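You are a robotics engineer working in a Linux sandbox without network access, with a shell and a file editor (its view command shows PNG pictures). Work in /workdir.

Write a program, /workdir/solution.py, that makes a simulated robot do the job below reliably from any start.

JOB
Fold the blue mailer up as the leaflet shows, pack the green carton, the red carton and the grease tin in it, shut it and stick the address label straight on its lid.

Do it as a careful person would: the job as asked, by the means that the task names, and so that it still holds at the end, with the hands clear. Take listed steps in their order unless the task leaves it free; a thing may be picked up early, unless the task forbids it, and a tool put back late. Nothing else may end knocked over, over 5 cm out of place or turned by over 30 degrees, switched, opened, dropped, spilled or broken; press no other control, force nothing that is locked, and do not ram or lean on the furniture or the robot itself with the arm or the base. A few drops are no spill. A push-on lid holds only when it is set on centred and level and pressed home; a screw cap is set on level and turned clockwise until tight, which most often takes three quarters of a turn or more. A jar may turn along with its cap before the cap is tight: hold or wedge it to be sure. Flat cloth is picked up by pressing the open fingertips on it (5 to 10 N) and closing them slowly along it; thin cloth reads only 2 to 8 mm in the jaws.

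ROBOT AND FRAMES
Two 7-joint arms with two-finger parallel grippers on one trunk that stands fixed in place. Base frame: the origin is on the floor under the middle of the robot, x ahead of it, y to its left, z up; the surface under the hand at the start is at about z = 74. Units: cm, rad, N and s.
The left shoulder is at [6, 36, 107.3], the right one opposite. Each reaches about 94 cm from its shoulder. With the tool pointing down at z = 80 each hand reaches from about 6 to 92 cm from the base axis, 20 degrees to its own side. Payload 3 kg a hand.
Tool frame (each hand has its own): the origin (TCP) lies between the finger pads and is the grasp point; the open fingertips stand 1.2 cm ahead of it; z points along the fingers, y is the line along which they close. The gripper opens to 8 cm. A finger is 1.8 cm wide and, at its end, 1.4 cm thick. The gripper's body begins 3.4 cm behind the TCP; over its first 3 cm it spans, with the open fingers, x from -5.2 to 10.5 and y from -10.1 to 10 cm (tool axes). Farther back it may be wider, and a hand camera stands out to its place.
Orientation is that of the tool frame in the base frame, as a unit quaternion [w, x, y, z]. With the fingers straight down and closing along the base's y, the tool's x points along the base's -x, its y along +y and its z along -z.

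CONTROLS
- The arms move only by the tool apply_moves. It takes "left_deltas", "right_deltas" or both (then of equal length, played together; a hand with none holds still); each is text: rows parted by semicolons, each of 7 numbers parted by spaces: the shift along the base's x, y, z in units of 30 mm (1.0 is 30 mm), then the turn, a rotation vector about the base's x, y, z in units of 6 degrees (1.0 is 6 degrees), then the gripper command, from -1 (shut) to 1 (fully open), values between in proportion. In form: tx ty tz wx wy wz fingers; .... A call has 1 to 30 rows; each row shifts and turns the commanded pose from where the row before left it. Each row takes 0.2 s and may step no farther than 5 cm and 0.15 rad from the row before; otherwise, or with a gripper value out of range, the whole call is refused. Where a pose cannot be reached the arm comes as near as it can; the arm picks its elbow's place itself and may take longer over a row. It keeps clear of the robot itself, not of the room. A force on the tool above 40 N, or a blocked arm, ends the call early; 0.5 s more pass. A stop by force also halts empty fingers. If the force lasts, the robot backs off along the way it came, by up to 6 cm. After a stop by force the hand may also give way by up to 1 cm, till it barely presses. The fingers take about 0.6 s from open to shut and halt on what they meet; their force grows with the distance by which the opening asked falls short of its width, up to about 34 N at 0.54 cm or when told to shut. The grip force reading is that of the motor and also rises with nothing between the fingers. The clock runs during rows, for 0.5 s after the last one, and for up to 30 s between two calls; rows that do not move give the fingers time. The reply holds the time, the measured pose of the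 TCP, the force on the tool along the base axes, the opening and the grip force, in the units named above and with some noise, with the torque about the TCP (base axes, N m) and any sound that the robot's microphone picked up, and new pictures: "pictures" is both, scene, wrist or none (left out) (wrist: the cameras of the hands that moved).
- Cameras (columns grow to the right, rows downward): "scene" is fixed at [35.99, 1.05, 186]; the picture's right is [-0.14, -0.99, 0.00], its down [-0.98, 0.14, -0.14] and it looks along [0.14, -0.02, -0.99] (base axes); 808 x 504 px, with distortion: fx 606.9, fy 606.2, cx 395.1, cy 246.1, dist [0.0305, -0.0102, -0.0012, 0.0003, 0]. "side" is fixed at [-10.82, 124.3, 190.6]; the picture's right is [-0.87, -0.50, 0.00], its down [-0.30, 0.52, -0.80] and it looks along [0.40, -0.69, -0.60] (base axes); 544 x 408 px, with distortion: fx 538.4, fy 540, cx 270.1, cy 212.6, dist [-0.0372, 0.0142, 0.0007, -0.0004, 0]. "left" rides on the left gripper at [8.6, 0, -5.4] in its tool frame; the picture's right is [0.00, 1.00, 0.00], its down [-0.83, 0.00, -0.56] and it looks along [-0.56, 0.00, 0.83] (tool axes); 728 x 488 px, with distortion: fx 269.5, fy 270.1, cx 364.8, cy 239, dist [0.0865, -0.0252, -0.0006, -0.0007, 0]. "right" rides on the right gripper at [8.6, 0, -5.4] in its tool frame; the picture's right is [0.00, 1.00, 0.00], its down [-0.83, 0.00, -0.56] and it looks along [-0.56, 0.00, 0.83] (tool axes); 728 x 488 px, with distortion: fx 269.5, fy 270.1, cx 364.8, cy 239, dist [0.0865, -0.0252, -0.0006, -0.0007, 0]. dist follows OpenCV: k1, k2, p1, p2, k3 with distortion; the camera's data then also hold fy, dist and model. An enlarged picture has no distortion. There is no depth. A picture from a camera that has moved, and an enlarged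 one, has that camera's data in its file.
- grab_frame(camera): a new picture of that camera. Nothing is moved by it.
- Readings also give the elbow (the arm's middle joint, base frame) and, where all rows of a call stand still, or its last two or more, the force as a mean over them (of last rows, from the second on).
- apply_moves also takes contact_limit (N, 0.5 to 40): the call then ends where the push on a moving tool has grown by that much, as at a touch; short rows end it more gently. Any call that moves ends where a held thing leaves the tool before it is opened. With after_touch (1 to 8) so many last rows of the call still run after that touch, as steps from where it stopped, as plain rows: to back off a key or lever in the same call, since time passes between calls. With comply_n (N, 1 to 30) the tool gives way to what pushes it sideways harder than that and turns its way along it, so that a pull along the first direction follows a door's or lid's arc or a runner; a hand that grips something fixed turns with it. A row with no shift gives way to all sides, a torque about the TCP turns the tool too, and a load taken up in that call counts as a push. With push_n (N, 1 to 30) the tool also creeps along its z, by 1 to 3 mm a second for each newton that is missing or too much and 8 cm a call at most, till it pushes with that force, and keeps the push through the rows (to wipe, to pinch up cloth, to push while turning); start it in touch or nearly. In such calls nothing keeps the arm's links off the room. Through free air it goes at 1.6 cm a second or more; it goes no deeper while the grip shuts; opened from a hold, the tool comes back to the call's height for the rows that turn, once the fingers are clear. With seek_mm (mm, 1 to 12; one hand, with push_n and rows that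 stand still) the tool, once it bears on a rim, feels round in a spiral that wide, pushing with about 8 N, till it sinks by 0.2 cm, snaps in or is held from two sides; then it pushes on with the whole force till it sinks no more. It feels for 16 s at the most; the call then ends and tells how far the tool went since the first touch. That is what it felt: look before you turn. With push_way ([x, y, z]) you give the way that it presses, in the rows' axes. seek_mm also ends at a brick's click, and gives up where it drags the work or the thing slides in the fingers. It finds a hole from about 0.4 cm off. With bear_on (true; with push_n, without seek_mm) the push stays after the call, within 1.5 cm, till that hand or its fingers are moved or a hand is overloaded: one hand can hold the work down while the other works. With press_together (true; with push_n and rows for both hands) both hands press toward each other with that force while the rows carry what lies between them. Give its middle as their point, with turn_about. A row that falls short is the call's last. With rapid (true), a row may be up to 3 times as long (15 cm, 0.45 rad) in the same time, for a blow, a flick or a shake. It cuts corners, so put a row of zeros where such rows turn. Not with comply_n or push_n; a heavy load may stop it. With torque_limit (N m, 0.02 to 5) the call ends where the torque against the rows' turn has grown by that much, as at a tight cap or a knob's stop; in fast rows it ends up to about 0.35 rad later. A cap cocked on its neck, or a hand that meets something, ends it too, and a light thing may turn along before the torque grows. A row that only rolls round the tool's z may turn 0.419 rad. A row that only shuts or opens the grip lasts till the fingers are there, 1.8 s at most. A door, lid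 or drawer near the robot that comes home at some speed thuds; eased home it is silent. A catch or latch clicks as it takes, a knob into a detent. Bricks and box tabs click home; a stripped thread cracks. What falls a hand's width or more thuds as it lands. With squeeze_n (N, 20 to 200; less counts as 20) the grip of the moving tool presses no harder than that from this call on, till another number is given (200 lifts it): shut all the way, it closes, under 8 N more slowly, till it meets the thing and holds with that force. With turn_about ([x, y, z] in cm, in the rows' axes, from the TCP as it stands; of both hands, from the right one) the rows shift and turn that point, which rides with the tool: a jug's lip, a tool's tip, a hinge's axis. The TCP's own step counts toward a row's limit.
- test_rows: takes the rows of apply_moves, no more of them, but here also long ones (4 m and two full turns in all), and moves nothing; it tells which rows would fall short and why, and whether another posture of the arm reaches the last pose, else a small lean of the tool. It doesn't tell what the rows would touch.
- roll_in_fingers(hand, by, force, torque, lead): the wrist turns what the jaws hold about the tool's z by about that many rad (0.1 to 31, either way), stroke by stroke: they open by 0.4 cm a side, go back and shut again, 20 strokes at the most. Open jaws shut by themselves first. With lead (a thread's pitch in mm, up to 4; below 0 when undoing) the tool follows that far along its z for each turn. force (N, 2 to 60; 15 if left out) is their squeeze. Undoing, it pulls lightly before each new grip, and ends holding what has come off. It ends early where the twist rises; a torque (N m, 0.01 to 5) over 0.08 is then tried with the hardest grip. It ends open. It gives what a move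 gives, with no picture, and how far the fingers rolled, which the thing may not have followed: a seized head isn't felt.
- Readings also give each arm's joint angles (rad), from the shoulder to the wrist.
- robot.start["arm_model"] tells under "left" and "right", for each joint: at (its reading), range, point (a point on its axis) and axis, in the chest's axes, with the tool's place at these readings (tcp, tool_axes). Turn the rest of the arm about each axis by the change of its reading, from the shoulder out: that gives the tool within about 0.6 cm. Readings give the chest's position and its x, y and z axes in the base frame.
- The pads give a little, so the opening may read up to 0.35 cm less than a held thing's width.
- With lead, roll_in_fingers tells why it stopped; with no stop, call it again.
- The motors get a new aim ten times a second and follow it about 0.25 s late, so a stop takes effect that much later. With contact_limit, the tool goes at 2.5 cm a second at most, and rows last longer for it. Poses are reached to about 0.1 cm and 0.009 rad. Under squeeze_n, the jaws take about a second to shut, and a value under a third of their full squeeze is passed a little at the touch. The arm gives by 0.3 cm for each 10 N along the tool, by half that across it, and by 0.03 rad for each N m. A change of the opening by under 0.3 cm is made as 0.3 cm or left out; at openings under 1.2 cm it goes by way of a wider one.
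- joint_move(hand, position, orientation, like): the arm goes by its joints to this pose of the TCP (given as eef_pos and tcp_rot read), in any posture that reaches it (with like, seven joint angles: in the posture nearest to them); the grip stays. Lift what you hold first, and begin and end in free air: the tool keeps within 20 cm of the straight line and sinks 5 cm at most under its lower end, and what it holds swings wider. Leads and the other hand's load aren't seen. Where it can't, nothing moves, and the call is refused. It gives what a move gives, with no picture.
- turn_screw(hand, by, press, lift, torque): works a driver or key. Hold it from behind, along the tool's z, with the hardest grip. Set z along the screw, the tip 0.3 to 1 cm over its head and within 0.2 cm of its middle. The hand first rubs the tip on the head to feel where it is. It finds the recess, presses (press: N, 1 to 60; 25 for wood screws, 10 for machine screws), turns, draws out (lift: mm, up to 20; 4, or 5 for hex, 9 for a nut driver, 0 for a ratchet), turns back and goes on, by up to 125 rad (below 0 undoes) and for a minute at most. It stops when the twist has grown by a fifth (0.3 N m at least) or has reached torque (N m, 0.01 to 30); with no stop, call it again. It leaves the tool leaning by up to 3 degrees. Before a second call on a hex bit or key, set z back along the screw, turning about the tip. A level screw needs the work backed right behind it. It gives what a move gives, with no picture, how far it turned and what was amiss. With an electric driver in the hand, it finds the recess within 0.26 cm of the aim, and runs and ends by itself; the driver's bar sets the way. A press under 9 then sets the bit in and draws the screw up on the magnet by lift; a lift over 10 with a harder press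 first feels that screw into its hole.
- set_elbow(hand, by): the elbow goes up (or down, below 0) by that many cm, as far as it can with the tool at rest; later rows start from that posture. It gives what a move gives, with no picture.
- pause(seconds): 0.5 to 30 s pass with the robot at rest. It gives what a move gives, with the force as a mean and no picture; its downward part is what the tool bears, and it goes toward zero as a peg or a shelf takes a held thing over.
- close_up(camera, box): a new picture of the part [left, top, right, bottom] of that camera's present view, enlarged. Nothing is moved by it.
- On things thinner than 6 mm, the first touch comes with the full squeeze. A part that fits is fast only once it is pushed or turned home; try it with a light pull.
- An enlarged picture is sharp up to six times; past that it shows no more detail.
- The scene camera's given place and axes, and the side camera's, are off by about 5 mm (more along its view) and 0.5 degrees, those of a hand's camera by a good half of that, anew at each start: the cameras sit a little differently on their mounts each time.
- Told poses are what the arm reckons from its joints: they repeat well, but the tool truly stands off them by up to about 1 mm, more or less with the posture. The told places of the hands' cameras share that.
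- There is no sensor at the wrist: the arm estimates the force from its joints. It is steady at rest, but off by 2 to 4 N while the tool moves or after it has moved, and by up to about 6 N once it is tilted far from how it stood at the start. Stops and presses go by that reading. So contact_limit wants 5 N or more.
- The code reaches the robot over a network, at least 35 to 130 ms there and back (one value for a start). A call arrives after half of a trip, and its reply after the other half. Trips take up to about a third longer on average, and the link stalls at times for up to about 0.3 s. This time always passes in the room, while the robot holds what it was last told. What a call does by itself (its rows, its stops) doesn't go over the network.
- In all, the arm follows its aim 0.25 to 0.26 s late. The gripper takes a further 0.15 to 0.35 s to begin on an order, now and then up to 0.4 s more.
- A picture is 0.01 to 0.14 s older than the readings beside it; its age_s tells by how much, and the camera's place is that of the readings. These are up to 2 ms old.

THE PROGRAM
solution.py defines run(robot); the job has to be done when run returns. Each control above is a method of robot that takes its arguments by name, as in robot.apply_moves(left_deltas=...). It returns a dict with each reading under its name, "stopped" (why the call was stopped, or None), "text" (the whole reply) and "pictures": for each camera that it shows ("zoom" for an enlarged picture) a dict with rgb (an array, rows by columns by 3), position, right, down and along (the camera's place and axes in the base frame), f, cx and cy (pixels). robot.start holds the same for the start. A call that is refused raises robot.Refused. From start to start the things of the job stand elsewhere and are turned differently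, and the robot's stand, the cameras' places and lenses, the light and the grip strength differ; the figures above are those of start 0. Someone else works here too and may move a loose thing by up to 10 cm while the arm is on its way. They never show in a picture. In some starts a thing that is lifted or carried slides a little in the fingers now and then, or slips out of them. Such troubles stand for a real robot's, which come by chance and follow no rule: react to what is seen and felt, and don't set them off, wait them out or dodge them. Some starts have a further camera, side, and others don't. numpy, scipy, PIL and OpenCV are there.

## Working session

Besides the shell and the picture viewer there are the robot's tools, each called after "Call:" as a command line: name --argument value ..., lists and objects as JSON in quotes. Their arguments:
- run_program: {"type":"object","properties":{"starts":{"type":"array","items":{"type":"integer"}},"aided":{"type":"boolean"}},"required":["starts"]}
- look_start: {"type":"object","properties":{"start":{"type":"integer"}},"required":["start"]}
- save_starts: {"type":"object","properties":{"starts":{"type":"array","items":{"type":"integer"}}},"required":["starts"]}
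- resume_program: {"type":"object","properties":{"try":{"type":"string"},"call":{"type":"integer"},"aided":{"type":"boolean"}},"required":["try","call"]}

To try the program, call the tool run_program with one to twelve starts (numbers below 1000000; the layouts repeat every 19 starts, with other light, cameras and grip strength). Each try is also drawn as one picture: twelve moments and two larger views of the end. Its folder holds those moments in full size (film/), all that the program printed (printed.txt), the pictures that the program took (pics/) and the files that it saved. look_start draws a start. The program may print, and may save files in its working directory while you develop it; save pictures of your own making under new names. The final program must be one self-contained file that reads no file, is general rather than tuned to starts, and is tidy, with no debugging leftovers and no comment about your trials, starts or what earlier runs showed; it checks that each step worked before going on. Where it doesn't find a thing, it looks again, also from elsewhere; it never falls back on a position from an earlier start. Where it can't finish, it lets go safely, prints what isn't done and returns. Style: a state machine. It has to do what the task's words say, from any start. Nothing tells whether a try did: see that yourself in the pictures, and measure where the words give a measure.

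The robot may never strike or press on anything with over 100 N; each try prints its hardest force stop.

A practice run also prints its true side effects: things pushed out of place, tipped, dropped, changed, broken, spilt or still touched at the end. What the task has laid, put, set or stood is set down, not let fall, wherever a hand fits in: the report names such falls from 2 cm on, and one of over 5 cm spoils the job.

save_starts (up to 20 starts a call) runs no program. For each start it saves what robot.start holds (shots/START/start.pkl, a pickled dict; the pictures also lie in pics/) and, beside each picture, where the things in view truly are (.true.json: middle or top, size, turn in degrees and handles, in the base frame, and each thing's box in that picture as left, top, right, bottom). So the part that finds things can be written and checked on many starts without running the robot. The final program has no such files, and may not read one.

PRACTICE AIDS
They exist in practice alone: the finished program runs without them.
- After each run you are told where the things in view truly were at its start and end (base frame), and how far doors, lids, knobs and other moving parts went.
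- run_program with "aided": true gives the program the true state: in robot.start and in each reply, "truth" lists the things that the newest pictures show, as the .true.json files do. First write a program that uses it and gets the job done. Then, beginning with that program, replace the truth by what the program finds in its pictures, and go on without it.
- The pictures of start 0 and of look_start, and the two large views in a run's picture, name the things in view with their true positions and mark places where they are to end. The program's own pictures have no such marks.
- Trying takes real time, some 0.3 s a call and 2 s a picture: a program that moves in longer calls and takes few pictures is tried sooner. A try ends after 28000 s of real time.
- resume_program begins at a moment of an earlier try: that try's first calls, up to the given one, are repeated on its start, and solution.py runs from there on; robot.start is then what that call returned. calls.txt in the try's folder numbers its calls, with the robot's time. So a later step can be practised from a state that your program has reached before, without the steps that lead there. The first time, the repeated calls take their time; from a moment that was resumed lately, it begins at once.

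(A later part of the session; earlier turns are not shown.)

```bash
cd /workdir; cat dev/f/50_moves.py; cat dev/f/90_dev.py dev/f/91_truth.py dev/f/92_res.py dev/f/93_drop.py; cat dev/res.py
```

```text
# ---------------------------------------------------------------- ways of the hands, in the mailer's frame
# They are written for the end at +u; a mirrored frame makes them serve the other end.

def ease_down(pose, depth):
    """Comes down to a pose that just touches, and on by depth, slowly enough not to strike."""
    return [pose.shifted(dz=3), pose.shifted(dz=0.9), pose.shifted(dz=0.4, rows=3), pose.shifted(dz=0.4),
            pose.shifted(dz=-depth, rows=int(np.ceil((0.4 + depth) / 0.05)))]


def hold_down(u, v, azimuth, lean, roll=0.0, jaws=8.0, depth=0.45):
    """The hover, the way down and the way up of a hand that pins flat card to the table."""
    R, toward = tool(azimuth, lean, roll), vec(cos(azimuth), sin(azimuth), 0)
    touch = tips_at((u, v, 0.15 + FINGER * sin(roll)), R, jaws, corner=(0.85, 0, TIP))
    down = ease_down(touch, depth + 0.15)
    down[-1] = down[-1].shifted(*(-0.25 * (depth + 0.15) * toward))      # the leaning hand gives sideways
    return touch.shifted(dz=12), down, [touch.shifted(dz=0.5, rows=3), touch.shifted(dz=12)]


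def front_wall_path(angle):
    """Shut fingers get under the front wall, which stands at that angle, and fold it well past upright."""
    def under_edge(fold, reach, rows=3, back=0.0):
        edge = (6.5, -HALF_DEPTH - WALL * cos(fold) - back, WALL * sin(fold))
        return tips_at(edge, tool(-90, 17), 0, rows, corner=(-0.87, 0, TIP - reach))

    def on_face(fold, lean, lever, rows=3, gap=0.0):
        return touching('front', {'front': fold}, tool(-90, lean), 0, 6.5, lever, rows, gap, (1, -1))

    if angle < 55:
        fold = [under_edge(angle, -3, 1, 2), under_edge(angle, 1.9, 2, 1), under_edge(angle, 1.9, 2, 0.3)]
        fold += [under_edge(*leg) for leg in ((8, 1.7, 4), (20, 1.45), (30, 1.25), (45, 1.0), (60, 1.2))
                 if leg[0] > angle]
    else:
        fold = [on_face(60, 20, 5.5, 3, 1.0).shifted(dz=4), on_face(60, 20, 5.5, 3, 1.0)]
    fold += [on_face(a, lean, 5.5) for a, lean in ((75, 22), (90, 25), (110, 30), (125, 30), (135, 30))]
    fold += [on_face(a, 30, -3.9 / cos(a)) for a in (140, 146, 152)]
    back = [on_face(a, lean, 5.2, 2) for a, lean in ((135, 30), (120, 30), (100, 25), (85, 22), (70, 20))]
    return fold, back + [tips_at((9, -9.5, 9.5), tool(-90, 10), 0)]


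def wall_grip(front, u, lean, height=5.5):
    """The pose in which the aid hand pinches the front wall from above."""
    return Pose(on_panel('front', {'front': front}, u, -HALF_DEPTH - height, CARD / 2),
                rot_x(90 - front) @ tool(180, lean), 0)


def tipped(pose, angle):
    """The pose swung up with the floor about the back crease."""
    return pose.turned(rot_x(-angle), (0, HALF_DEPTH, CARD / 2))


def floor_raised(grip, angles):
    """Ways of the hand on the front wall that swing the floor up; the wall bends outward on the way."""
    return [tipped(grip.turned(rot_x(0.35 * angle), (0, -HALF_DEPTH, CARD / 2)), angle).using(0, 2)
            for angle in angles]


def behind_tuck(back, lever=4.0, rows=2, gap=0.0):
    """Shut fingers behind the tuck flap, which hold the back wall and the lid at that angle."""
    folds = {'back': back, 'lid': np.interp(back, (40, 80), (0, 12)), 'tuck': 3}
    return touching('tuck', folds, tool(0, 18), 0, 4, lever, rows, gap, (1, -1))


def on_back_ear(ear, back, rows=2, gap=0.0):
    """One open finger behind the back ear. The push also raises a back wall that leans."""
    azimuth, outward, forward, along, lever, raised = (
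        np.interp(ear, (0, 20, 35, 50, 65, 90, 120, 140), column) for column in (
            (-5, -30, -52, -75, -92, -103, -108, -108), (28, 26, 21, 15, 10, 6, 2, 0),
            (3, 10, 12, 12, 12, 14, 16, 18), (8.8, 8.8, 9.2, 9.6, 9.8, 10, 10, 10),
            (4, 4, 4, 4, 3.9, 3.8, 3.8, 3.8), (2, 9, 10, 10, 8, 3, -1, -4)))
    folds = {'back': back + raised * (back < 85), 'right back ear': ear}
    return touching('right back ear', folds, leaning(azimuth, outward, forward), 8, along, lever, rows, gap)


def on_front_ear(ear, rows=2, gap=0.0):
    return touching('right front ear', {'front': 89, 'right front ear': ear}, tool(-90), 8, -9.0, 3.3, rows, gap)


def under_side(u, rows=2):
    return tips_at((u, -1, 4.35), tool(-90, 0, 28), 0, rows, corner=(0, FINGER, TIP))


def on_inner_wall(outer, roll_in, roll, lever, jaws=0.0, rows=2):
    folds = {'right outer': outer, 'right top': roll_in / 2, 'right inner': roll_in / 2}
    return touching('right inner', folds, tool(-90, 0, roll), jaws, 0, lever, rows)


def astride_side(u, z, roll, jaws, width=None, rows=3):
    """The jaws astride the side wall, with the outer finger's pad at (u, z)."""
    width = jaws if width is None else width
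    setback = 2.2 if roll < 0 else 0.0
    return tips_at((u, 0, z + setback), tool(-90, 0, roll), jaws, rows, corner=(0, -width / 2, TIP - setback))


def side_rolled(outer, roll_in):
    """A finger behind the inner wall raises the side and rolls it over as far as leaves the back ear free."""
    up = [on_inner_wall(angle, roll_in, np.interp(angle, (32, 42, 65, 90), (28, 25, 25, 15)), 4.7)
          for angle in np.linspace(outer, 90, 6)]
    over = [on_inner_wall(90, angle, 15, 4.7, 7) for angle in np.linspace(min(roll_in + 6, 58), 58, 4)]
    return up + [over[0].using(7, 6)] + over[1:]


def side_embraced(outer):
    """The jaws come down over a side that is rolled in but leans outward, and bring it upright along its arc."""
    def at_ridge(angle, gap=0.0):
        u, _, z = on_panel('right outer', {'right outer': angle}, 16.85, 0)
        return astride_side(u + gap, z - 0.9, np.interp(angle, (45, 85), (32, 15)), 5.6 + gap)

    start = at_ridge(outer, 1.5)
    return [start.shifted(dz=9, rows=1), start] + [at_ridge(angle) for angle in np.linspace(outer, 85, 5)]


def behind_far_wing(back, rows=3, gap=0.0):
    """The aid hand's shut fingers behind the lid's wing, where they push the back wall upright."""
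    point = on_panel('left wing', {'back': back}, -13, 18.8) + vec(0, FINGER + gap, 0)
    return tips_at(point, tool(180, 15), 0, rows)


def on_wing(wing, rows=2, gap=0.0):
    azimuth, outward, forward = (
        np.interp(wing, (0, 30, 60, 90, 120, 160), column) for column in (
            (-55, -70, -90, -95, -97, -97), (12, 9, 5, 0, 0, 0), (0, 3, 6, 10, 15, 22)))
    return touching('right wing', {'back': 89.5, 'right wing': wing}, leaning(azimuth, outward, forward),
                    8, 18.8, 4.4, rows, gap)


def tuck_pinch(tuck, jaws=0.0, rows=2, off=0.0):
    point = on_panel('tuck', {'back': 89.5, 'tuck': tuck}, 5, 28.6 + off, CARD / 2)
    return Pose(point, rot_x(tuck) @ tool(0), jaws, rows)


def on_tuck_edge(tuck, rows=2, above=0.0):
    """The front finger on the tuck flap's edge, the other behind the lid."""
    folds = {'back': 89.5, 'lid': np.interp(tuck, (25, 45, 90), (0, 2, 5)), 'tuck': tuck}
    return tips_at(on_panel('tuck', folds, 0, 29.88) + rise(above), tool(0), 6.3, rows, corner=(0, 4.05, TIP))


def astride_ridge(lid, tuck, tilt, slack=0.0, reach=1.0, rows=3):
    """The jaws astride the tuck crease: one fingertip on the tuck flap, the other on the lid."""
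    ridge = on_panel('lid', {'back': 89.5, 'lid': lid}, 0, RIDGE, CARD / 2)
    slope = lid - 0.5 - tilt
    flap = 180 - slope - tuck
    depth = reach * min(4.3 * cos(slope), 5.2 * cos(flap))
    front = -(depth * sin(max(flap, 0)) + CARD / 2) / cos(flap)
    rear = (depth * sin(slope) + CARD / 2) / cos(slope) + slack
    tips = ridge + rot_x(tilt) @ vec(0, (front + rear) / 2, -depth)
    return tips_at(tips, rot_x(tilt) @ tool(0), rear - front, rows)


def on_lid(lid, jaws, rows=3):
    """The rear fingertip on the lid, 4.3 cm behind the tuck crease."""
    point = on_panel('lid', {'back': 89.5, 'lid': lid}, 0, RIDGE - 4.3)
    return tips_at(point, tool(0), jaws, rows, corner=(0, -jaws / 2, TIP))


def label_pinch(u, v, z, pitch, lean, jaws, rows=3):
    """The fingers pitched toward +v, with the lower one's tip at (u, v, z), and leant in the plane of their pads."""
    pose = tips_at((u, v, z), rot_x(90 - pitch) @ tool(0), jaws, rows, corner=(0, jaws / 2, TIP))
    return pose._replace(R=pose.R @ rot_y(-lean))


def label_laid(held, pitch):
    """The way of a hand that sets the label's far end on the lid and swings down round it; and its way off."""
    length, slope = LABEL_OUT + held.out + 4 - TIP, pitch + held.droop
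    lowest = np.degrees(np.arcsin((FINGER * cos(pitch) + 0.25) / length))
    lay = []
    for share in (0, 0.35, 0.7, 1):
        angle = slope + share * (lowest - slope)
        chord = length * (1 - np.radians(slope - angle) ** 2 / 10) - 0.15 * share
        v, z = 4.1 - chord * cos(angle), RIM + chord * sin(angle)
        lay.append(label_pinch(LABEL_U - held.aside, v, z, pitch, held.lean, 0, 4))
    loose = label_pinch(LABEL_U - held.aside, v, z, pitch, held.lean, 1.5)
    return lay, [loose.using(1.5, 7)] + [loose.shifted(0, -back, back / 20) for back in (0.5, 1.2, 2.2, 4)]


def way_out(pose, frame):
    """From a pose in the base frame: there, back along the fingers till above the walls, then aside and up."""
    here = frame.take(pose)
    clear = here.shifted(*(-np.clip(10.5 - here.p[2], 3, 8) * here.R[:, 2]), rows=3)
    aside = clear.shifted(np.clip(24 - clear.p[0], 0, 14), 3 * np.sign(clear.p[1] - 4), 10)
    return [frame.place(waypoint) for waypoint in (here, clear, aside)]


def frame_held(pose, grip, frame):
    """Where a thing that had that frame has gone with the hand, from the grip to the pose (base frame)."""
    turn = rotvec(pose.R @ grip.R.T)[2]
    return Frame(*(pose.p + rot_z(turn) @ (frame.origin - grip.p))[:2], frame.yaw + turn)




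# ================= dev only
import sys, json, time, traceback
np.set_printoptions(precision=2, suppress=True, linewidth=200)
LOG = open('log.txt', 'w')
REC = open('looks.jsonl', 'w')
def log(*a):
    print(*a, file=LOG); LOG.flush()
def where():
    f = sys._getframe(); n = []
    while f:
        if f.f_code.co_name in Job.__dict__ and f.f_code.co_name not in ('go', 'run'): n.append('%s:%d' % (f.f_code.co_name, f.f_lineno))
        f = f.f_back
    return '<'.join(n)
TR = {}; ALL = {}; NC = [0]; PICS = []
def absorb(r):
    for t in r.get('truth') or []: TR[t['name']] = t; ALL[t['name']] = t
_call = Arms.call
def call(self, control, **k):
    try: r = _call(self, control, **k)
    except Trouble as e:
        log('REFUSED', e); NC[0] += 1; raise
    NC[0] += 1
    if control in ('grab_frame', 'close_up'):
        absorb(r); PICS.append((NC[0], k['camera'], control == 'close_up')); return r
    hs = [h for h in HANDS if h + '_deltas' in k or k.get('hand') == h]
    ex = [l for l in r['text'].split('\n') if not l.startswith(('left_', 'right_', 'chest', 'clock', 'stopped', 'stops so far')) and 'joints allow' not in l and l.strip()]
    log('#%d t=%.0f %s' % (NC[0], r['clock'], where().split('<')[0] if control == 'apply_moves' else control),
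        *['| %s e%.2f F%d,%d,%d o%.2f el%d,%d' % (h[0], np.linalg.norm(vec(*r[h + '_eef_pos']) - self.aim[h].p), *np.round(r[h + '_force']), r[h + '_opening'], *r[h + '_elbow'][:2]) for h in hs],
        (r['stopped'] or '')[:95], *[e[-110:] for e in ex])
    return r
Arms.call = call
ROWS = open('rows.jsonl', 'w')
_play = Arms.play
def play(self, rows, **k):
    for h, ps in rows.items():
        ROWS.write(json.dumps(dict(h=h, n=NC[0] + 1, w=where().replace('<run', ''), q=self.now[h + '_joint angles'], P=[[*p.p.round(2), *rotvec(p.R).round(2)] for p in ps])) + '\n')
    ROWS.flush(); return _play(self, rows, **k)
Arms.play = play
_str = Arms.straighten
def straighten(self, hand):
    j = vec(*self.now[hand + '_joint angles']); _str(self, hand); log('   straighten', hand, j, vec(*self.now[hand + '_joint angles']))
Arms.straighten = straighten
NAMES = {'front': 'front wall', 'back': 'back wall', 'lid': 'lid', 'tuck': 'tuck flap'}
for e in END.values():
    NAMES.update({e + ' outer': e + ' outer wall', e + ' top': e + ' wall top', e + ' inner': e + ' inner wall', e + ' front ear': e + ' front ear', e + ' back ear': e + ' back ear', e + ' wing': e + ' lid wing'})
SHORT = {n: ''.join(w[0].upper() if w in ('left', 'right', 'front', 'back') else w[0] if w != 'ear' else '' for w in n.split()) if n not in ('lid', 'tuck') else n for n in NAMES}
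PIV = {'front': (0, -5.66), 'back': (0, 5.66), 'lid': (0, 12.59), 'tuck': (0, 23.53)}
for sg, e in END.items():
    PIV.update({e + ' outer': (9.83 * sg, 0), e + ' top': (16.73 * sg, 0), e + ' inner': (17.41 * sg, 0), e + ' front ear': (9.48 * sg, -9.19), e + ' back ear': (9.48 * sg, 9.19), e + ' wing': (8.7 * sg, 17.9)})
def true_state(folds):
    got = {n: TR['blue mailer ' + m]['now'] for n, m in NAMES.items() if 'blue mailer ' + m in TR}
    full = dict(folds, **got); P = []; Q = []; W = []
    m = TR.get('blue mailer')
    if m: P.append((0, 0)); Q.append(m['centre'][:2]); W.append(1)
    for n in got:
        chain = []; p = PANELS[n].parent
        while p != 'floor': chain.append(p); p = PANELS[p].parent
        w = 1 if all(c in got for c in chain) else .15
        if n in ('tuck', 'left wing', 'right wing') and w < 1: continue
        P.append(on_panel(n, full, *PIV[n], .15)[:2]); Q.append(TR['blue mailer ' + NAMES[n]]['pivot'][:2]); W.append(w)
    if not P: return None, got
    P, Q, W = np.array(P, float), np.array(Q, float), np.array(W)[:, None]
    pm, qm = (P * W).sum(0) / W.sum(), (Q * W).sum(0) / W.sum(); a, c = (P - pm) * W, Q - qm
    s_, c_ = (a[:, 0] * c[:, 1] - a[:, 1] * c[:, 0]).sum(), (a * c).sum()
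    if m: s_ += 30 * sin(m['yaw']); c_ += 30 * cos(m['yaw'])
    if 'lid' in got: ax = TR['blue mailer lid']['axis']; s_ += 60 * ax[1]; c_ += 60 * ax[0]
    yaw = np.degrees(np.arctan2(s_, c_)); o = qm - rot_z(yaw)[:2, :2] @ pm
    return Frame(o[0], o[1], yaw), got
def fr(F): return F and [round(float(v), 2) for v in (F.x, F.y, F.yaw)]
def record(kind, **k):
    REC.write(json.dumps(dict(kind=kind, where=where(), pics=list(PICS), truth=TR, **k)) + '\n'); REC.flush()
def fresh(): TR.clear(); PICS.clear()
def show(got): return ' '.join('%s=%.0f' % (SHORT[n], v) for n, v in got.items() if abs(v) > .9)
EDGES={0:28.5,1:25.5,2:38,3:24,4:29.5,5:29,6:43.5,7:34,8:40,9:29,10:40,11:25.5,12:39.5,13:39.5,14:34.5,15:39,16:34,17:34.5,18:40}
CENTRES=[(46.0,2.7),(43.3,-1),(50.7,-6.4),(35.5,7.5),(41.6,-3.1),(46.9,9.5),(56.3,16.5),(51,11.7),(56.4,8.1),(46,3.1),(56.6,-2.1),(38,4.2),(55.1,-4.8),(52.3,-2),(51.8,-2.1),(58.1,-3),(47.3,5.5),(46.3,6.4),(51.8,-6.1)]
REAR=[50.5,51,54,55,51.5,49,53.5,50.5,52.5,50.5,50,50.5,53.5,54,53.5,50,55,55,53.5]
def tframe(n): t = ALL[n]; return Frame(*t['centre'][:2], t['yaw'])
def tframe(n): t = ALL[n]; return Frame(*t['centre'][:2], t['yaw'])
def wrap_method(cls, name):
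    def deco(f):
        orig = getattr(cls, name); setattr(cls, name, lambda self, *a, **k: f(orig, self, *a, **k)); return f
    return deco
LASTFIT = [None]
_sight = sight_mailer
def sight_mailer(*a):
    LASTFIT[0] = _sight(*a); return LASTFIT[0]
@wrap_method(Eyes, 'survey')
def _(orig, self):
    absorb(self.arms.now); fresh()
    try: M, B = orig(self)
    finally: T, _ = true_state(FLAT); record('survey', true=fr(T))
    lay = int(np.argmin([np.hypot(M.x - x, M.y - y) for x, y in CENTRES]))
    log('layout', lay, fr(M), 'true', fr(T), 'edge %.1f rear %.1f' % (B.edge, B.rear), fr(B.board.frame), fr(label_frame(B.label)))
    log('CAL', json.dumps({n: [c.cast, *c.mount.round(3)] for n, c in self.cameras.items()}), json.dumps([B.edge, B.rear, fr(B.board.frame), B.label.top.tolist(), B.label.yaw]))
    return M, B
@wrap_method(Eyes, 'find_mailer')
def _(orig, self, frame, guesses, free, parked):
    fresh()
    try: return orig(self, frame, guesses, free, parked)
    finally:
        b = LASTFIT[0]; M, got = true_state(b.folds)
        record('mailer', prior=fr(frame), folds=guesses[0], guesses=guesses, free=free, true=fr(M), got=got, seen=fr(b.frame), seen_folds=b.folds)
        log('      LOOK', re.sub(r'^look:\d+<|<run.*', '', where()), fr(b.frame), 'd=%.2f s=%.2f' % (b.frame.offset_from(frame), b.share()), 'ERR=%.2f' % b.frame.offset_from(M) if M else '',
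            *['%s=%.0f%s' % (SHORT.get(n, n), b.folds[n], '(%.0f)' % got[n] if n in got else '') for n in free], '|', show({n: v for n, v in got.items() if n not in free and abs(v - b.folds[n]) > 5 and n.split()[-1] not in ('top', 'inner')}))
def _find(orig, self, views, points):
    r = orig(self, views, points); name = next((n for n, s in GOODS.items() if s is self), 'address label'); t = TR.get(name)
    record('find', name=name, near=points.mean((0, 1)).tolist())
    log('      FIND', name, len(views), r and (r.top, round(float(r.yaw), 1), round(float(r.height), 1)), t and (t['centre'], t['yaw'], t['tilt'])); PICS.clear(); return r
wrap_method(Plain, 'find')(_find); wrap_method(Carton, 'find')(_find); wrap_method(Tin, 'find')(_find)
@wrap_method(Eyes, 'find_held_label')
def _(orig, self, *a):
    fresh(); r = orig(self, *a); P = self.arms.pose('right'); t = TR.get('address label'); record('held', p=P.p.tolist(), R=P.R.tolist())
    log("      HELD", r and vec(*r), r and t and ((t['centre'] - P.p) @ P.R @ rot_y(r.lean), t['yaw'], t['tilt'])); return r
@wrap_method(Job, 'label_on_lid')
def _(orig, self):
    r = orig(self); log('      STUCK', vec(*r)); return r
STOP = None
class Halt(BaseException): pass
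def _state(name):
    @wrap_method(Job, name)
    def _(orig, self):
        log('== %s' % name, 'call', NC[0])
        log('STATE', json.dumps(dict(state=name, call=NC[0], mailer=fr(self.mailer), folds=self.folds, hoped=self.hoped, to_do=self.to_do, side=self.side, clicks=self.arms.clicks, squeezes=self.squeezes, lean=self.lean, interrupted=self.interrupted, held=self.arms.held, places={k: v.tolist() for k, v in self.places.items()})))
        if name == STOP: raise Halt
        try: return orig(self)
        except Trouble as e: log('TROUBLE', e); raise
for _n in 'survey overhang front_wall square_up back_wall side_wall centre pick place wing crease_tuck shut take_label stick_label smooth_label inspect recover'.split(): _state(_n)
_run = run
def run(robot):
    try: _run(robot)
    except Halt: pass
    except Exception: log(traceback.format_exc()); print(traceback.format_exc()[-600:])

_CAMS, _B, _S = json.loads('{"scene": [-0.19303445816040038, -0.225, 0.143, 0.445, 0.342, 0.385, -0.519], "left": [0.06449384689331056, 0.022, -0.009, -0.624, 0.242, -0.015, -0.024], "right": [-0.005879688262939442, -0.153, 0.347, -0.455, 0.382, -0.17, -0.184]}'), json.loads(' [44.999999999999886, 98.0, [75.5, 47.0, 88.0], [63.31799580584998, -23.775889348715058, 81.54413125650609], -121.23244211485515]'), json.loads('{"state": "take_label", "call": 325, "mailer": [57.21, 0.36, -89.11], "folds": {"floor": 0.0, "front": 89.5, "back": 89.5, "lid": 91.0, "tuck": 88.5, "right outer": 89.6, "right top": 92.5, "right inner": 87.0, "right front ear": 89.5, "right back ear": 89.5, "right wing": 94.62962040280377, "left outer": 89.6, "left top": 92.5, "left inner": 87.0, "left front ear": 89.5, "left back ear": 89.5, "left wing": 92.62477579721725}, "hoped": {"lid": 91.0, "tuck": 88.5}, "to_do":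 ["stick the label"], "side": -1, "clicks": 0, "squeezes": 0, "lean": 0.0, "interrupted": null, "held": {}, "places": {"green carton": [57.760142808449146, -2.7650940138011237, 76.62727287268395], "red carton": [57.96159897756824, 2.9314457749738256, 75.94604533718687], "grease tin": [56.93742980626349, -0.20976274427060382, 76.2]}}')
STOP = None
def _survey(self):
    e = self.eyes
    for n, c in _CAMS.items(): e.cameras[n].cast, e.cameras[n].mount = c[0], vec(*c[1:])
    e.overhead = e.view('scene'); e.table = grid(_B[0] - 4, _B[1], -62, 66, 0, 0.25)
    self.bench = Bench(_B[0], _B[1], Frame(*_B[2]), Thing(vec(*_B[3]), _B[4]))
    self.mailer = Frame(*_S['mailer'])
    for k in 'folds hoped to_do side squeezes lean interrupted'.split(): setattr(self, k, _S[k])
    self.arms.clicks = _S.get('clicks', 0)
    self.places = {k: vec(*v) for k, v in _S['places'].items()}
    self.arms.held = {k: Hold(*v) for k, v in _S['held'].items()}
    for h in HANDS:
        if self.arms.opening(h) < .4: self.arms.aim[h] = self.arms.aim[h].using(0)
        elif h in self.arms.held: self.arms.aim[h] = self.arms.aim[h].using(4.3)
    log('CAL', json.dumps(_CAMS), json.dumps(_B))
    if 'custom' in globals():
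        r = custom(self)
        if not r: raise Halt
        return r
    return 'take_label'
Job.survey = _survey
_init = Arms.__init__
def _i(self, robot):
    robot.start.update(robot.pause(seconds=0.5)); _init(self, robot)
Arms.__init__ = _i
def snap(job, name, cams=('scene', 'left', 'right'), r=16):
    from PIL import Image
    for c in cams:
        v = job.eyes.close_view(job.mailer.to_base((0, 0, 5)), r) if c == 'scene' else job.eyes.view(c) if c != 'side' else View(job.arms.call('grab_frame', camera='side')['pictures']['side'], Camera())
        Image.fromarray(v.rgb.astype('uint8')).save(f'{name}_{c}.png')
def custom(self):
    f = self.eyes.find_held_label; n = [0]
    def once(*a):
        r = f(*a); n[0] += 1
        return r if n[0] > 1 else None
    self.eyes.find_held_label = once
    return 'take_label'
import random
DROPS = Counter(); RNG = [None]
_approach = Job.approach
def approach(self, side, work=None, aid=None):
    hold = self.arms.held.get('left')
    if hold and hold.name in SLOTS and DROPS[hold.name] < 1:
        if not RNG[0]: RNG[0] = random.Random(int(self.arms.robot.start['right_eef_pos'][0] * 1000 + self.bench.edge * 77 + self.mailer.y * 1000))
        DROPS[hold.name] += 1; A = self.arms; F = self.mailer.facing(side)
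        rows = A.interpolate({'left': [F.place(p) for p in work]}, 4.5, 8.0)['left']
        d = [np.abs(self.mailer.from_base(p.p)[0]) for p in rows]; u = RNG[0].uniform(4, 20)
        k = next(i for i, v in enumerate(d) if v < u or i == len(d) - 1)
        a = rows[k - 1]; b = rows[k]; t = np.clip((d[k - 1] - u) / max(d[k - 1] - d[k], .01), 0, 1); end = b._replace(p=a.p + (b.p - a.p) * t)
        tilt = RNG[0].choice([0, 0, 0, 70]) * (hold.name != 'grease tin')
        end = end._replace(R=rot_x(-tilt) @ end.R).shifted(dz=tilt / 12)
        A.move({'left': rows[:k] + [end]}, **FAST)
        A.move({'left': [end.shifted(0, -.5, 0, jaws=7, rows=4)]}); A.wait(.5)
        log('DROPPED', hold.name, 'u=%.1f tilt=%d' % (u, tilt))
        raise Trouble('the %s has slipped (dev)' % hold.name)
    return _approach(self, side, work, aid)
Job.approach = approach
STOP = 'crease_tuck'
# usage: res.py RUN CALL [custom.py] [STOP=state] : builds a dev solution that resumes the job
import sys, json, subprocess, re
run, call = sys.argv[1], int(sys.argv[2])
custom = next((a for a in sys.argv[3:] if a.endswith('.py')), None)
stop = next((a[5:] for a in sys.argv[3:] if a.startswith('STOP=')), None)
first = next((a[6:] for a in sys.argv[3:] if a.startswith('STATE=')), None)
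L = open(f'/workdir/{run}/log.txt').read().split('\n')
cal = next(l for l in L if l.startswith('CAL'))[4:]
i = cal.index('} [') + 1
st = [json.loads(l[6:]) for l in L if l.startswith('STATE')]
st = [s for s in st if s['call'] <= call][-1]
code = f'''
_CAMS, _B, _S = json.loads({cal[:i]!r}), json.loads({cal[i:]!r}), json.loads({json.dumps(st)!r})
STOP = {stop!r}
def _survey(self):
    e = self.eyes
    for n, c in _CAMS.items(): e.cameras[n].cast, e.cameras[n].mount = c[0], vec(*c[1:])
    e.overhead = e.view('scene'); e.table = grid(_B[0] - 4, _B[1], -62, 66, 0, 0.25)
    self.bench = Bench(_B[0], _B[1], Frame(*_B[2]), Thing(vec(*_B[3]), _B[4]))
    self.mailer = Frame(*_S['mailer'])
    for k in 'folds hoped to_do side squeezes lean interrupted'.split(): setattr(self, k, _S[k])
    self.arms.clicks = _S.get('clicks', 0)
    self.places = {{k: vec(*v) for k, v in _S['places'].items()}}
    self.arms.held = {{k: Hold(*v) for k, v in _S['held'].items()}}
    for h in HANDS:
        if self.arms.opening(h) < .4: self.arms.aim[h] = self.arms.aim[h].using(0)
        elif h in self.arms.held: self.arms.aim[h] = self.arms.aim[h].using(4.3)
    log('CAL', json.dumps(_CAMS), json.dumps(_B))
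    if 'custom' in globals():
        r = custom(self)
        if not r: raise Halt
        return r
    return {first or st['state']!r}
Job.survey = _survey
_init = Arms.__init__
def _i(self, robot):
    robot.start.update(robot.pause(seconds=0.5)); _init(self, robot)
Arms.__init__ = _i
def snap(job, name, cams=('scene', 'left', 'right'), r=16):
    from PIL import Image
    for c in cams:
        v = job.eyes.close_view(job.mailer.to_base((0, 0, 5)), r) if c == 'scene' else job.eyes.view(c) if c != 'side' else View(job.arms.call('grab_frame', camera='side')['pictures']['side'], Camera())
        Image.fromarray(v.rgb.astype('uint8')).save(f'{{name}}_{{c}}.png')
'''
if custom: code += open(custom).read()
open('/workdir/dev/f/92_res.py', 'w').write(code)
subprocess.run(['/workdir/dev/mk.sh', '90_dev.py', '91_truth.py', '92_res.py'])
print(st['state'], st['call'], st['mailer'])
```

```bash
cd /workdir; ls runs/135_start93 runs/135_start93/pics | tail -40; cat runs/135_start93/printed.txt | head -30; cat dev/f/32_eyes.py
```

```text
456_zoom.json
456_zoom.png
457_left.json
457_left.png
458_right.json
458_right.png
461_zoom.json
461_zoom.png
462_left.json
462_left.png
464_zoom.json
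464_zoom.png
465_left.json
465_left.png
473_zoom.json
473_zoom.png
474_left.json
474_left.png
475_right.json
475_right.png
476_zoom.json
476_zoom.png
477_left.json
477_left.png
478_right.json
478_right.png
480_zoom.json
480_zoom.png
481_left.json
481_left.png
483_zoom.json
483_zoom.png
484_left.json
484_left.png
492_zoom.json
492_zoom.png
493_left.json
493_left.png
494_right.json
494_right.png
place: the green carton has slipped out of the left hand
pick: the fingers do not get down beside the green carton
pick: the fingers do not get down beside the green carton
pick: the fingers do not get down beside the green carton
pick: the fingers do not get down beside the green carton
pick: the fingers do not get down beside the green carton
pick: the fingers do not get down beside the green carton
pick: the fingers do not get down beside the green carton
pick: the fingers do not get down beside the green carton
pick: the fingers do not get down beside the green carton
pick: the fingers do not get down beside the green carton
pick: the fingers do not get down beside the green carton
pick: the fingers do not get down beside the green carton
pick: the fingers do not get down beside the green carton
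pick: the fingers do not get down beside the green carton
Not done: pack the green carton, pack the red carton, pack the grease tin, shut the lid, stick the label
# ---------------------------------------------------------------- what the things look like

def blank_shape():
    names, creases = list(PANELS), []
    for index, panel in enumerate(PANELS.values()):
        if panel.parent:
            way = np.abs(panel.outward[::-1])
            ends = panel.outline[np.abs((panel.outline - panel.hinge) @ panel.outward) < 0.01] @ way
            creases.append((index, names.index(panel.parent), panel.hinge + way * ends.mean(), way, np.ptp(ends) / 2))
    return Shape(BLUE, [panel.outline for panel in PANELS.values()], CARD, creases)


def mailer_placing(frame, folds):
    R, t = map(np.array, zip(*(placement(name, folds) for name in PANELS)))
    return frame.R @ R, frame.to_base(t)


def rectangle(half_u, v0, v1):
    return np.array([(-half_u, v0), (half_u, v0), (half_u, v1), (-half_u, v1)])


def turned(outline, yaw):
    return outline @ rot_z(yaw)[:2, :2].T


def stains(view, colour, points):
    """Where among the points the view has the colour, with the gaps that print leaves in it closed."""
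    evidence = ramp(np.nan_to_num(view.plan(colour, points)), 0.5, 0.8)
    return cv2.morphologyEx(evidence, cv2.MORPH_CLOSE, np.ones((5, 5), np.uint8))


GOOD_HEIGHT = 1.6
REACHES = (1, 0.6, 0.35, 0.2, 0.15)


class Thing(namedtuple('Thing', 'top yaw height', defaults=(GOOD_HEIGHT,))):
    """The middle of its top, the way along that top, and its own height."""

    def stands(self):
        return self.height > 2 * GOOD_HEIGHT

    def spot(self):
        """Where its top would be if it lay flat."""
        return self.top - rise(self.height - GOOD_HEIGHT)


class Plain(Shape):
    """A thing that is told by its level top of one colour."""

    def __init__(self, colour, outline, yaws):
        super().__init__(colour, [outline], spacing=0.25)
        self.yaws = yaws

    def find(self, views, points):
        """The thing, if the views show it clearly among the points, which lie at about the height of its top."""
        fits = []
        for view in views:
            (x, y, yaw), score = search(stains(view, self.colour, points), points,
                                        lambda yaw: [turned(self.rim[0], yaw)], self.yaws, 0.8)
            if score > 0.3:
                fits.append(fit(self, lambda x: (rot_z(x[3])[None], x[None, :3]), (x, y, points[0, 0, 2], yaw),
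                                (1, 1, 0.7, 8), views, REACHES))
        best = max(filter(self.is_clear, fits), key=Fit.merit, default=None)
        return best and Thing(best.x[:3], best.x[3])

    def is_clear(self, result):
        return result.clearest > 0.55 * len(self.rim[0])


class Carton(Shape):
    """A carton that is coloured but for half of its printed face. It may rest on any of its faces."""

    HALF = vec(4, 2.5, 0.73)
    FACES = [rot_x(angle) for angle in (0, 90, 180, 270)] + [rot_z(90) @ rot_y(angle) for angle in (90, 270)]

    def __init__(self, colour):
        halves = np.abs(self.FACES) @ self.HALF
        self.R = np.transpose(self.FACES, (0, 2, 1))
        self.t, self.heights = self.R[..., 2] * halves[:, 2:], 2 * halves[:, 2]
        super().__init__(colour, [rectangle(u, -v * (face > 0), v) for face, (u, v, _) in enumerate(halves)],
                         spacing=0.25)

    def placing(self, values, face):
        """With that face up, and its middle at the x, y and z of the values."""
        R = rot_z(values[3]) @ self.FACES[face]
        return R @ self.R, (self.t - self.t[face]) @ R.T + values[:3]

    def find(self, views, points):
        """The carton, if the views show it clearly among the points, which lie about as high as a flat one's top."""
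        spots = [(view, spot) for view in views for spot in self.spots(view, points)]
        if not spots:
            return None
        starts = [(face, max((self.guess(*spot, face) for spot in spots), key=lambda x: self.likeness(x, face, views)))
                  for face in range(6)]
        face_up = starts[0][1]                                  # its white half may as well lie on the other side
        starts.append((0, face_up + (*turned(vec(0, self.HALF[1]), face_up[3]), 0, 180)))
        best, thing = 0.0, None
        for face, values in starts:
            result = fit(self, lambda x: self.placing(x, face), values, (1, 1, 0.5, 8), views, REACHES)
            merit = result.merit() + 20 * self.likeness(result.x, face, views)
            if face == 0:
                merit += 50 + 200 * sum(self.legend(result.x, view) for view in views)
            if result.clearest > 45 and merit > best:
                best, thing = merit, Thing(result.x[:3], result.x[3], self.heights[face])
        return thing

    def spots(self, view, points):
        """The middles of the two largest stains that may be the carton."""
        _, _, stats, middles = cv2.connectedComponentsWithStats(np.uint8(stains(view, self.colour, points) > 0.5))
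        areas = stats[:, cv2.CC_STAT_AREA] * CELL ** 2
        likely = [index for index in np.argsort(-areas) if 4 < areas[index] < 150]
        return [points[int(row), int(column)] for column, row in middles[likely[:2]]]

    def guess(self, view, spot, face):
        """The values that best explain the stain at that spot, with that face up."""
        def outlines_at(yaw):
            rims = self.outlines(self.placing(vec(*spot[:2], top, yaw), face), view.position)
            return [cast(rim, view.position, spot[2]) - spot[:2] for rim in (rims if face else rims[:1])]

        top, points = spot[2] - GOOD_HEIGHT + self.heights[face], around(spot, 12)
        (x, y, yaw), _ = search(stains(view, self.colour, points), points, outlines_at, range(-180, 180, 10), 0.8)
        return vec(x, y, top, yaw)

    def legend(self, values, view):
        """How clearly (0 to 1) a view that is sharp enough shows the dark line of words on the white half."""
        def lightness(v):
            pixels = view.project(grid(-3.5, 2.45, v - 0.2, v + 0.25, 0, 0.1) @ rot_z(values[3]).T + values[:3])
            return np.log(sample(view.rgb, pixels).min(-1) + 8).mean(0).reshape(6, -1).mean(1)

        if view.cell_at(values[:3]) > 0.14:
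            return 0.0
        return ramp(max(np.median(np.minimum(lightness(v - 0.8), lightness(v + 0.55)) - lightness(v))
                        for v in (-1.2, -1, -0.8)), 0.03, 0.1)

    def likeness(self, values, face, views):
        return sum(max(cover(self, self.placing(values, face), [view], 0.4), 0) for view in views)


class Tin:
    """The grease tin, told by a patch with white words that is bluer than the plain grey lid on all its sides.

    Upside down it is a plain grey disc.
    """

    PATCH = [(u0, u0 + width, -0.75, 0.75) for u0, width in ((-1.8, 0.9), (-0.9, 1.8), (0.9, 0.9))]
    BESIDE = [(u0, u0 + 1.5, v0, v0 + 0.8) for u0 in (-1.5, 0) for v0 in (-1.9, 1.1)]
    BEYOND = [(u0, u0 + 0.4, -0.6, 0.6) for u0 in (-2.5, 2.1)]

    BOTTOM = Plain(GREY, np.array([turned(vec(2.5, 0), angle) for angle in range(0, 360, 30)]), yaws=[0])

    def find(self, views, points):
        best, thing = 0.17, None
        for view in views:
            pixels = view.project(points)
            tints = [sample(tint, pixels) for tint in view.tints]
            whole = cv2.erode(np.uint8(view.shows(pixels)), np.ones((int(5 / CELL),) * 2, np.uint8))
            for yaw in range(0, 180, 15):
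                scores = self.likeness(*tints, yaw) * whole
                if scores.max() > best:
                    best, thing = scores.max(), Thing(points.reshape(-1, 3)[scores.argmax()], yaw)
        return thing or self.BOTTOM.find(views, points)

    def likeness(self, blue, green, light, yaw):
        def means(image, boxes):
            masks = [ramp(np.max([u0 - u, u - u1, v0 - v, v - v1], 0), CELL / 2, -CELL / 2) for u0, u1, v0, v1 in boxes]
            return np.array([cv2.filter2D(image, -1, mask / mask.sum()) for mask in masks])

        u, v = np.moveaxis(turned(grid(-3, 3 + CELL, -3, 3 + CELL, 0, CELL)[..., :2], -yaw), -1, 0)
        lid, whole = means(blue, self.BESIDE), [(-1.6, 1.6, -1.7, 1.7)]
        contrast = means(blue, self.PATCH).min(0) - np.maximum(lid.max(0), means(blue, self.BEYOND).max(0))
        left, words, right = means(light, self.PATCH)
        faults = (np.ptp(lid, axis=0) - 0.15, -0.15 - lid.min(0), 2 * means(np.abs(green), whole)[0] - 0.2,
                  -0.8 - words, 0.08 + np.maximum(left, right) - words)
        return contrast - np.maximum(faults, 0).sum(0)


MAILER = blank_shape()
GOODS = {'green carton': Carton(GREEN), 'red carton': Carton(RED), 'grease tin': Tin()}
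LABEL = Plain(WHITE, rectangle(3, -4, 4), yaws=range(-180, 0, 10))
BOARD = rectangle(6, -12.5, 12.5)
BOARD_TOP, FEEDER_TOP = 0.8, 7.5
```

```bash
cd /workdir; cat dev/f/34_eyes.py dev/f/40_bench.py
```

```text
# ---------------------------------------------------------------- finding the things

FLAT = dict.fromkeys(PANELS, 0.0)
OVERHEAD = rise(1e4)
TABLE_GRID = grid(10, 106, -62, 66, TABLE, 0.5)
MOUNT_SPREAD = (0.5, 0.5, 0.8, 0.5, 0.5, 0.5) + (0.25, 0.25, 0.4, 0.3, 0.3, 0.3) * 2
LOOKOUT = {'left': [Pose(vec(66, 20, 102), tool(0), None)], 'right': [Pose(vec(66, -20, 102), tool(0), None)]}
LABEL_OUT = 3.6                                 # from the TCP to the middle of a label that is held as planned
SPRUNG_TOGETHER = {'floor': 'back', 'left top': 'left inner', 'right top': 'right inner'}

Pinched = namedtuple('Pinched', 'lean aside out droop')     # a held label: its turn, its middle's offset, its bend


def merged(views, colour, points):
    """The most of the colour that any of the views has at each point."""
    return np.nan_to_num(np.fmax.reduce([view.plan(colour, points) for view in views]))


def shadow(frame, folds, eye):
    """The mailer's outlines as they fall on the table when seen from the eye."""
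    return [cast(rim, eye, TABLE) for rim in MAILER.outlines(mailer_placing(frame, folds), eye)]


def search_mailer(evidence, points, near, folds, eye):
    def outlines_at(yaw):
        return [rim - (near.x, near.y) for rim in shadow(Frame(near.x, near.y, yaw), folds, eye)]

    return Frame(*search(evidence, points, outlines_at, near.yaw + np.arange(-48, 49, 4), 1.5)[0])


class Sighting(namedtuple('Sighting', 'frame folds fit')):
    def share(self):
        return self.fit.found / max(self.fit.sought, 100)


def fit_mailer(views, frame, folds, free):
    def read(x):
        return Frame(*x[:3]), dict(zip(PANELS, x[3:]))

    spread = [1, 1, 3] + [12 if name in free else 0.01 if name == 'floor' else 2 for name in PANELS]
    result = fit(MAILER, lambda x: mailer_placing(*read(x)), [frame.x, frame.y, frame.yaw, *map(folds.get, PANELS)],
                 spread, views, (1.2, 0.7, 0.4, 0.25, 0.2))
    frame, fitted = read(result.x)
    return Sighting(frame, dict(folds, **{name: fitted[name] for name in free}), result)


def scan_folds(views, frame, folds, free):
    """Tries each free fold through its range, for the angles at which the mailer best covers the blue."""
    for name in free:
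        names = name, SPRUNG_TOGETHER.get(name, name)
        trials = [folds] + [dict(folds, **dict.fromkeys(names, angle)) for angle in np.arange(0.0, 101, 10)]
        folds = max(trials, key=lambda trial: cover(MAILER, mailer_placing(frame, trial), views))
    return folds


def sight_mailer(views, frame, guesses, free):
    """Starts from each guess at the folds, and tries other places and folds while these fit better."""
    def best_of(starts, *known):
        sightings = [*known] + [fit_mailer(views, *start, free) for start in starts]
        return max(sightings, key=lambda sighting: sighting.fit.merit() + 4 * (sighting is sightings[0]))

    best = best_of((frame, folds) for folds in guesses)
    points = around(frame.origin, 48, 0.5)
    evidence = np.nan_to_num(views[0].plan(BLUE, points), nan=0.4)
    for _ in range(4):
        starts = [(search_mailer(evidence, points, best.frame, folds, views[0].position), folds) for folds in guesses]
        starts = [start for start in starts if start[0].offset_from(best.frame) > 1.2]
        scanned = scan_folds(views, best.frame, best.folds, free)
        if best.frame.offset_from(frame) > 1 or any(abs(scanned[name] - best.folds[name]) > 8 for name in free):
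            starts.append((best.frame, scanned))
        before, best = best, best_of(starts, best)
        if best is before:
            break
    return best


def table_edge(views):
    """The x at which the wood begins."""
    points = grid(12, 56, -36, 36, TABLE, 0.2)
    wood = np.array([view.plan(WOOD, points) for view in views])
    steps = np.nansum(wood[..., 4:] - wood[..., :-4], axis=(0, 1))
    return points[0, 2 + steps.argmax(), 0]


def rear_and_board(views, mailer, edge):
    """The x of the leaflet's foot and the order board's frame, from where no view has bare wood."""
    x, y = TABLE_GRID[..., 0], TABLE_GRID[..., 1]
    blank = silhouette([(rim - TABLE_GRID[0, 0, :2]) / 0.5 for rim in shadow(mailer, FLAT, OVERHEAD)], x.shape)
    taken = np.uint8((merged(views, WOOD, TABLE_GRID) < 0.5) & (blank == 0) & (x > edge))
    taken = cv2.morphologyEx(taken, cv2.MORPH_OPEN, np.ones((5, 5), np.uint8))
    rear = x[(taken > 0) & (x > edge + 35) & (y > -15) & (y < 18)].min(initial=x.max())
    board, score = search(taken * (x < rear), TABLE_GRID, lambda yaw: [turned(BOARD, yaw)], range(0, 180, 4), 1.5)
    if score < 0.4:
        raise Trouble('the order board is not seen')
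    return rear, Frame(*board)


class Eyes:
    """Takes the pictures and finds the things in them."""

    def __init__(self, arms):
        self.arms = arms
        self.cameras = {name: Camera() for name in ('scene',) + HANDS}
        self.overhead = self.table = None

    def view(self, name):
        return View(self.arms.call('grab_frame', camera=name)['pictures'][name], self.cameras[name])

    def close_view(self, point, radius):
        """An enlarged picture from the scene camera round that point."""
        half = vec(1.3, 1) * self.overhead.focal[0] * radius / np.linalg.norm(point - self.overhead.position)
        middle = np.clip(self.overhead.project(point), half, self.overhead.size - half)
        box = np.clip([*(middle - half), *(middle + half)], 0, np.tile(self.overhead.size, 2)).astype(int)
        reply = self.arms.call('close_up', camera='scene', box=box.tolist())
        return View(reply['pictures']['zoom'], self.cameras['scene'])

    def views_of(self, point, radius, hands=HANDS):
        return [self.close_view(point, radius)] + [self.view(hand) for hand in hands]

    def tour(self):
        """Whole pictures from all cameras with the hands parked, and from the hands at their lookouts."""
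        self.arms.park()
        views = [self.view(name) for name in self.cameras]
        self.arms.move(LOOKOUT, **FAST)
        views += [self.view(hand) for hand in HANDS]
        self.arms.park()
        return views

    def survey(self):
        """Finds the flat blank and the bench; the blank also shows how the cameras sit on their mounts."""
        def place(x):
            for camera, mount in zip(self.cameras.values(), x[3:].reshape(-1, 6)):
                camera.mount = mount
            return mailer_placing(Frame(*x[:3]), FLAT)

        views = self.tour()
        self.overhead = views[0]
        for camera in self.cameras.values():
            camera.balance([view for view in views if view.camera is camera])
        rough = search_mailer(merged(views, BLUE, TABLE_GRID), TABLE_GRID, Frame(50, 0, -90), FLAT, OVERHEAD)
        result = fit(MAILER, place, [rough.x, rough.y, rough.yaw] + [0] * len(MOUNT_SPREAD), (5, 5, 10) + MOUNT_SPREAD,
                     views + [self.close_view(rough.to_base((0, 8, 0)), 27)], (2.5, 1.8, 1, 0.5, 0.3, 0.2, 0.2))
        if result.found < max(0.7 * result.sought, 500):
            raise Trouble('the flat mailer is not seen clearly')
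        mailer, edge = Frame(*result.x[:3]), table_edge(views[1:])
        rear, board = rear_and_board(views, mailer, edge)
        self.table = grid(edge - 4, rear, -62, 66, 0, CELL)
        label = LABEL.find(views, self.table + rise(TABLE + FEEDER_TOP))
        if not label:
            raise Trouble('the address label is not seen')
        return mailer, Bench(edge, rear, board, label)

    def find_mailer(self, frame, guesses, free, parked):
        """Its frame and its folds, of which only the free ones are taken from the pictures."""
        flat = min(guesses[-1]['left outer'], guesses[-1]['right outer']) < 45
        middle = frame.to_base((0, 6 if guesses[-1]['back'] < 45 else 2, 5))
        best = sight_mailer(self.views_of(middle, 27 if flat else 18), frame, guesses, free)
        if parked and best.share() < 0.6:
            best = sight_mailer(self.tour(), best.frame, guesses, free)
        if best.share() < (0.5 if parked else 0.3):
            raise Trouble('the mailer is not seen clearly')
        return best.frame, best.folds

    def find(self, shape, near, hands=HANDS):
        """The thing, if it is seen close to that point."""
        return shape.find(self.views_of(near, 14, hands), around(near, 16))

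    def find_from_above(self, shape, near):
        hand = 'left' if near[1] > -12 else 'right'
        self.arms.move({hand: [Pose(vec(np.clip(near[0] + 4, 50, 66), near[1], 103), tool(0), None)]}, **FAST)
        views = self.views_of(near, 14, [hand])
        self.arms.park()
        return shape.find(views, around(near, 16))

    def seek(self, shape, near):
        """Looks for the thing close to that point from the parks, then from above, then over the whole table."""
        return (self.find(shape, near) or self.find_from_above(shape, near)
                or shape.find(self.tour(), self.table + rise(near[2])))

    def find_held_label(self, hand, watcher, planned):
        """How the label lies in that hand, if the other one sees enough of it past its own fingers."""
        def place(x):
            lean, aside, out, droop, sag = x
            R = pose.R @ rot_y(lean)
            return (R @ rot_x(90 - droop))[None], (pose.p + R @ (aside, sag, LABEL_OUT + out))[None]

        pose, views = self.arms.pose(hand), [self.view(watcher)]
        best = max((fit(LABEL, place, (planned.lean + turn, 0, out, planned.droop, 0.3), (12, 1, 1, 4, 0.15), views,
                        (1.2, 0.7, 0.4, 0.25, 0.15)) for out in (0, 1.2) for turn in range(-36, 37, 12)), key=Fit.merit)
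        return Pinched(*best.x[:4]) if best.found > 0.35 * len(LABEL.rim[0]) else None


# ---------------------------------------------------------------- where to work

Block = namedtuple('Block', 'frame half_u half_v')          # something that stands on the table

# For each step: the room that it needs before and behind the mailer's middle, the most x that the
# arms are good for, the wanted y, and the boxes (u0, u1, v0, v1) that the mailer and the hands
# sweep at the height of the order board and at that of the label feeder.
Stage = namedtuple('Stage', 'before behind most y low high')
FLAT_BLANK = [(-24.2, 24.2, -6, 6), (-15, 17, -6, 30)]
OPEN_BOX = [(-10, 10, -6, 6), (-14.7, 14.7, 5, 6)]
HAND_ROOM = 11.0
STAGES = {
    'back wall': Stage(5.5, 32, 50.5, 3, FLAT_BLANK, FLAT_BLANK),
    'left wall': Stage(12, 24, 60, 3, [(-26, 0, -6, 21), (-29, 0, -3, 1)], [(0, 24.2, -6, 6)]),
    'right wall': Stage(12, 22, 60, 10, [(-10, 0, -6, 6)], [(0, 34, -11, 17), (0, 25, 0, 24), (0, 40, -3, 2)]),
    'packing': Stage(12, 20, 57, 0, [(-20, 0, -6, 6)], [(0, 16, -20, 10)]),
}


def box_points(u0, u1, v0, v1):
    u, v = np.meshgrid(np.linspace(u0, u1, 16), np.linspace(v0, v1, 8))
    return np.stack([u.ravel(), v.ravel(), np.zeros(u.size)], -1)


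def clearance(points, block):
    """How far the nearest of the points (last but one axis) keeps from the block; negative inside."""
    beyond = np.abs(block.frame.from_base(points)[..., :2]) - (block.half_u, block.half_v)
    return (np.linalg.norm(np.maximum(beyond, 0), axis=-1) + np.minimum(beyond.max(-1), 0)).min(-1)


def squeeze(places, yaw, boxes, block, room):
    """For each place of the mailer, a cost that grows as the boxes come nearer to the block than that room."""
    points = np.vstack([box_points(*box) for box in boxes]) @ rot_z(yaw).T
    return np.maximum(room - clearance(places[:, None] + points, block), 0) ** 2


def label_frame(label):
    return Frame(*label.top[:2], wrap(label.yaw, -180, 180))


class Bench:
    """The free table: the x of its front edge and of the leaflet's foot, and what stands at its sides."""

    def __init__(self, edge, rear, board, label):
        self.edge, self.rear, self.label = edge, rear, label
        self.board = Block(board, 6, 12.5)
        self.feeder = Block(Frame(*label_frame(label).to_base((0, 4.3, 0))[:2], label.yaw), 6, 5.9)

    def height_at(self, point):
        return TABLE + BOARD_TOP * (clearance(point[None], self.board) < 0)

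    def place_for(self, step, side):
        """The square place for that step that keeps best clear of the board and the feeder."""
        stage = STAGES[step]
        least = self.edge + stage.before
        most = max(min(self.rear - stage.behind, stage.most + 2), least)
        wanted = vec(min(most, stage.most), stage.y)
        places = grid(max(least, wanted[0] - 7), most + 0.1, -14, 26, 0, 0.5).reshape(-1, 3)
        stretch = np.maximum(places[:, 0] + 0.44 * (places[:, 1] - stage.y) - stage.most, 0)
        cost = (self.crowding(places, -90, stage.low, stage.high) + 0.2 * stretch ** 2
                + 0.03 * (places[:, 0] - wanted[0]) ** 2 + 0.004 * (places[:, 1] - wanted[1]) ** 2)
        return Frame(*places[cost.argmin(), :2], -90, side)

    def room_for(self, point):
        """The place for packing, or the nearest one to it that leaves the left hand room at the point."""
        home, spot = self.place_for('packing', 1), Block(Frame(*point[:2], 0), 0, 0)
        if not squeeze(home.origin[None], -90, OPEN_BOX, spot, HAND_ROOM):
            return home
        places = grid(home.x - 2, max(home.x, 62), -15, 20, 0, 0.5).reshape(-1, 3)
        cost = (self.crowding(places, -90, OPEN_BOX[:1], OPEN_BOX[:1])
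                + 0.3 * squeeze(places, -90, OPEN_BOX, spot, HAND_ROOM + 2)
                + 0.01 * ((places[:, :2] - (home.x, home.y)) ** 2).sum(1))
        x, y, _ = places[cost.argmin()]
        return Frame(x, y, -90, -1 if point[1] > y else 1)      # the hand farther from the point carries it

    def push_for(self, frame, need):
        """The shift in u and v that brings the flat blank so much nearer to the edge, clear of the rest."""
        slants = np.linspace(-0.6, 0.6, 13)
        shifts = np.stack([slants, -np.ones(13), np.zeros(13)], -1)
        shifts *= need / -(shifts @ frame.R[0])[:, None]
        cost = self.crowding(frame.to_base(shifts), frame.yaw, FLAT_BLANK, FLAT_BLANK) + 2 * slants ** 2
        return shifts[cost.argmin(), :2]

    def crowding(self, places, yaw, low, high):
        return squeeze(places, yaw, low, self.board, 2.5) + squeeze(places, yaw, high, self.feeder, 2.5)
```

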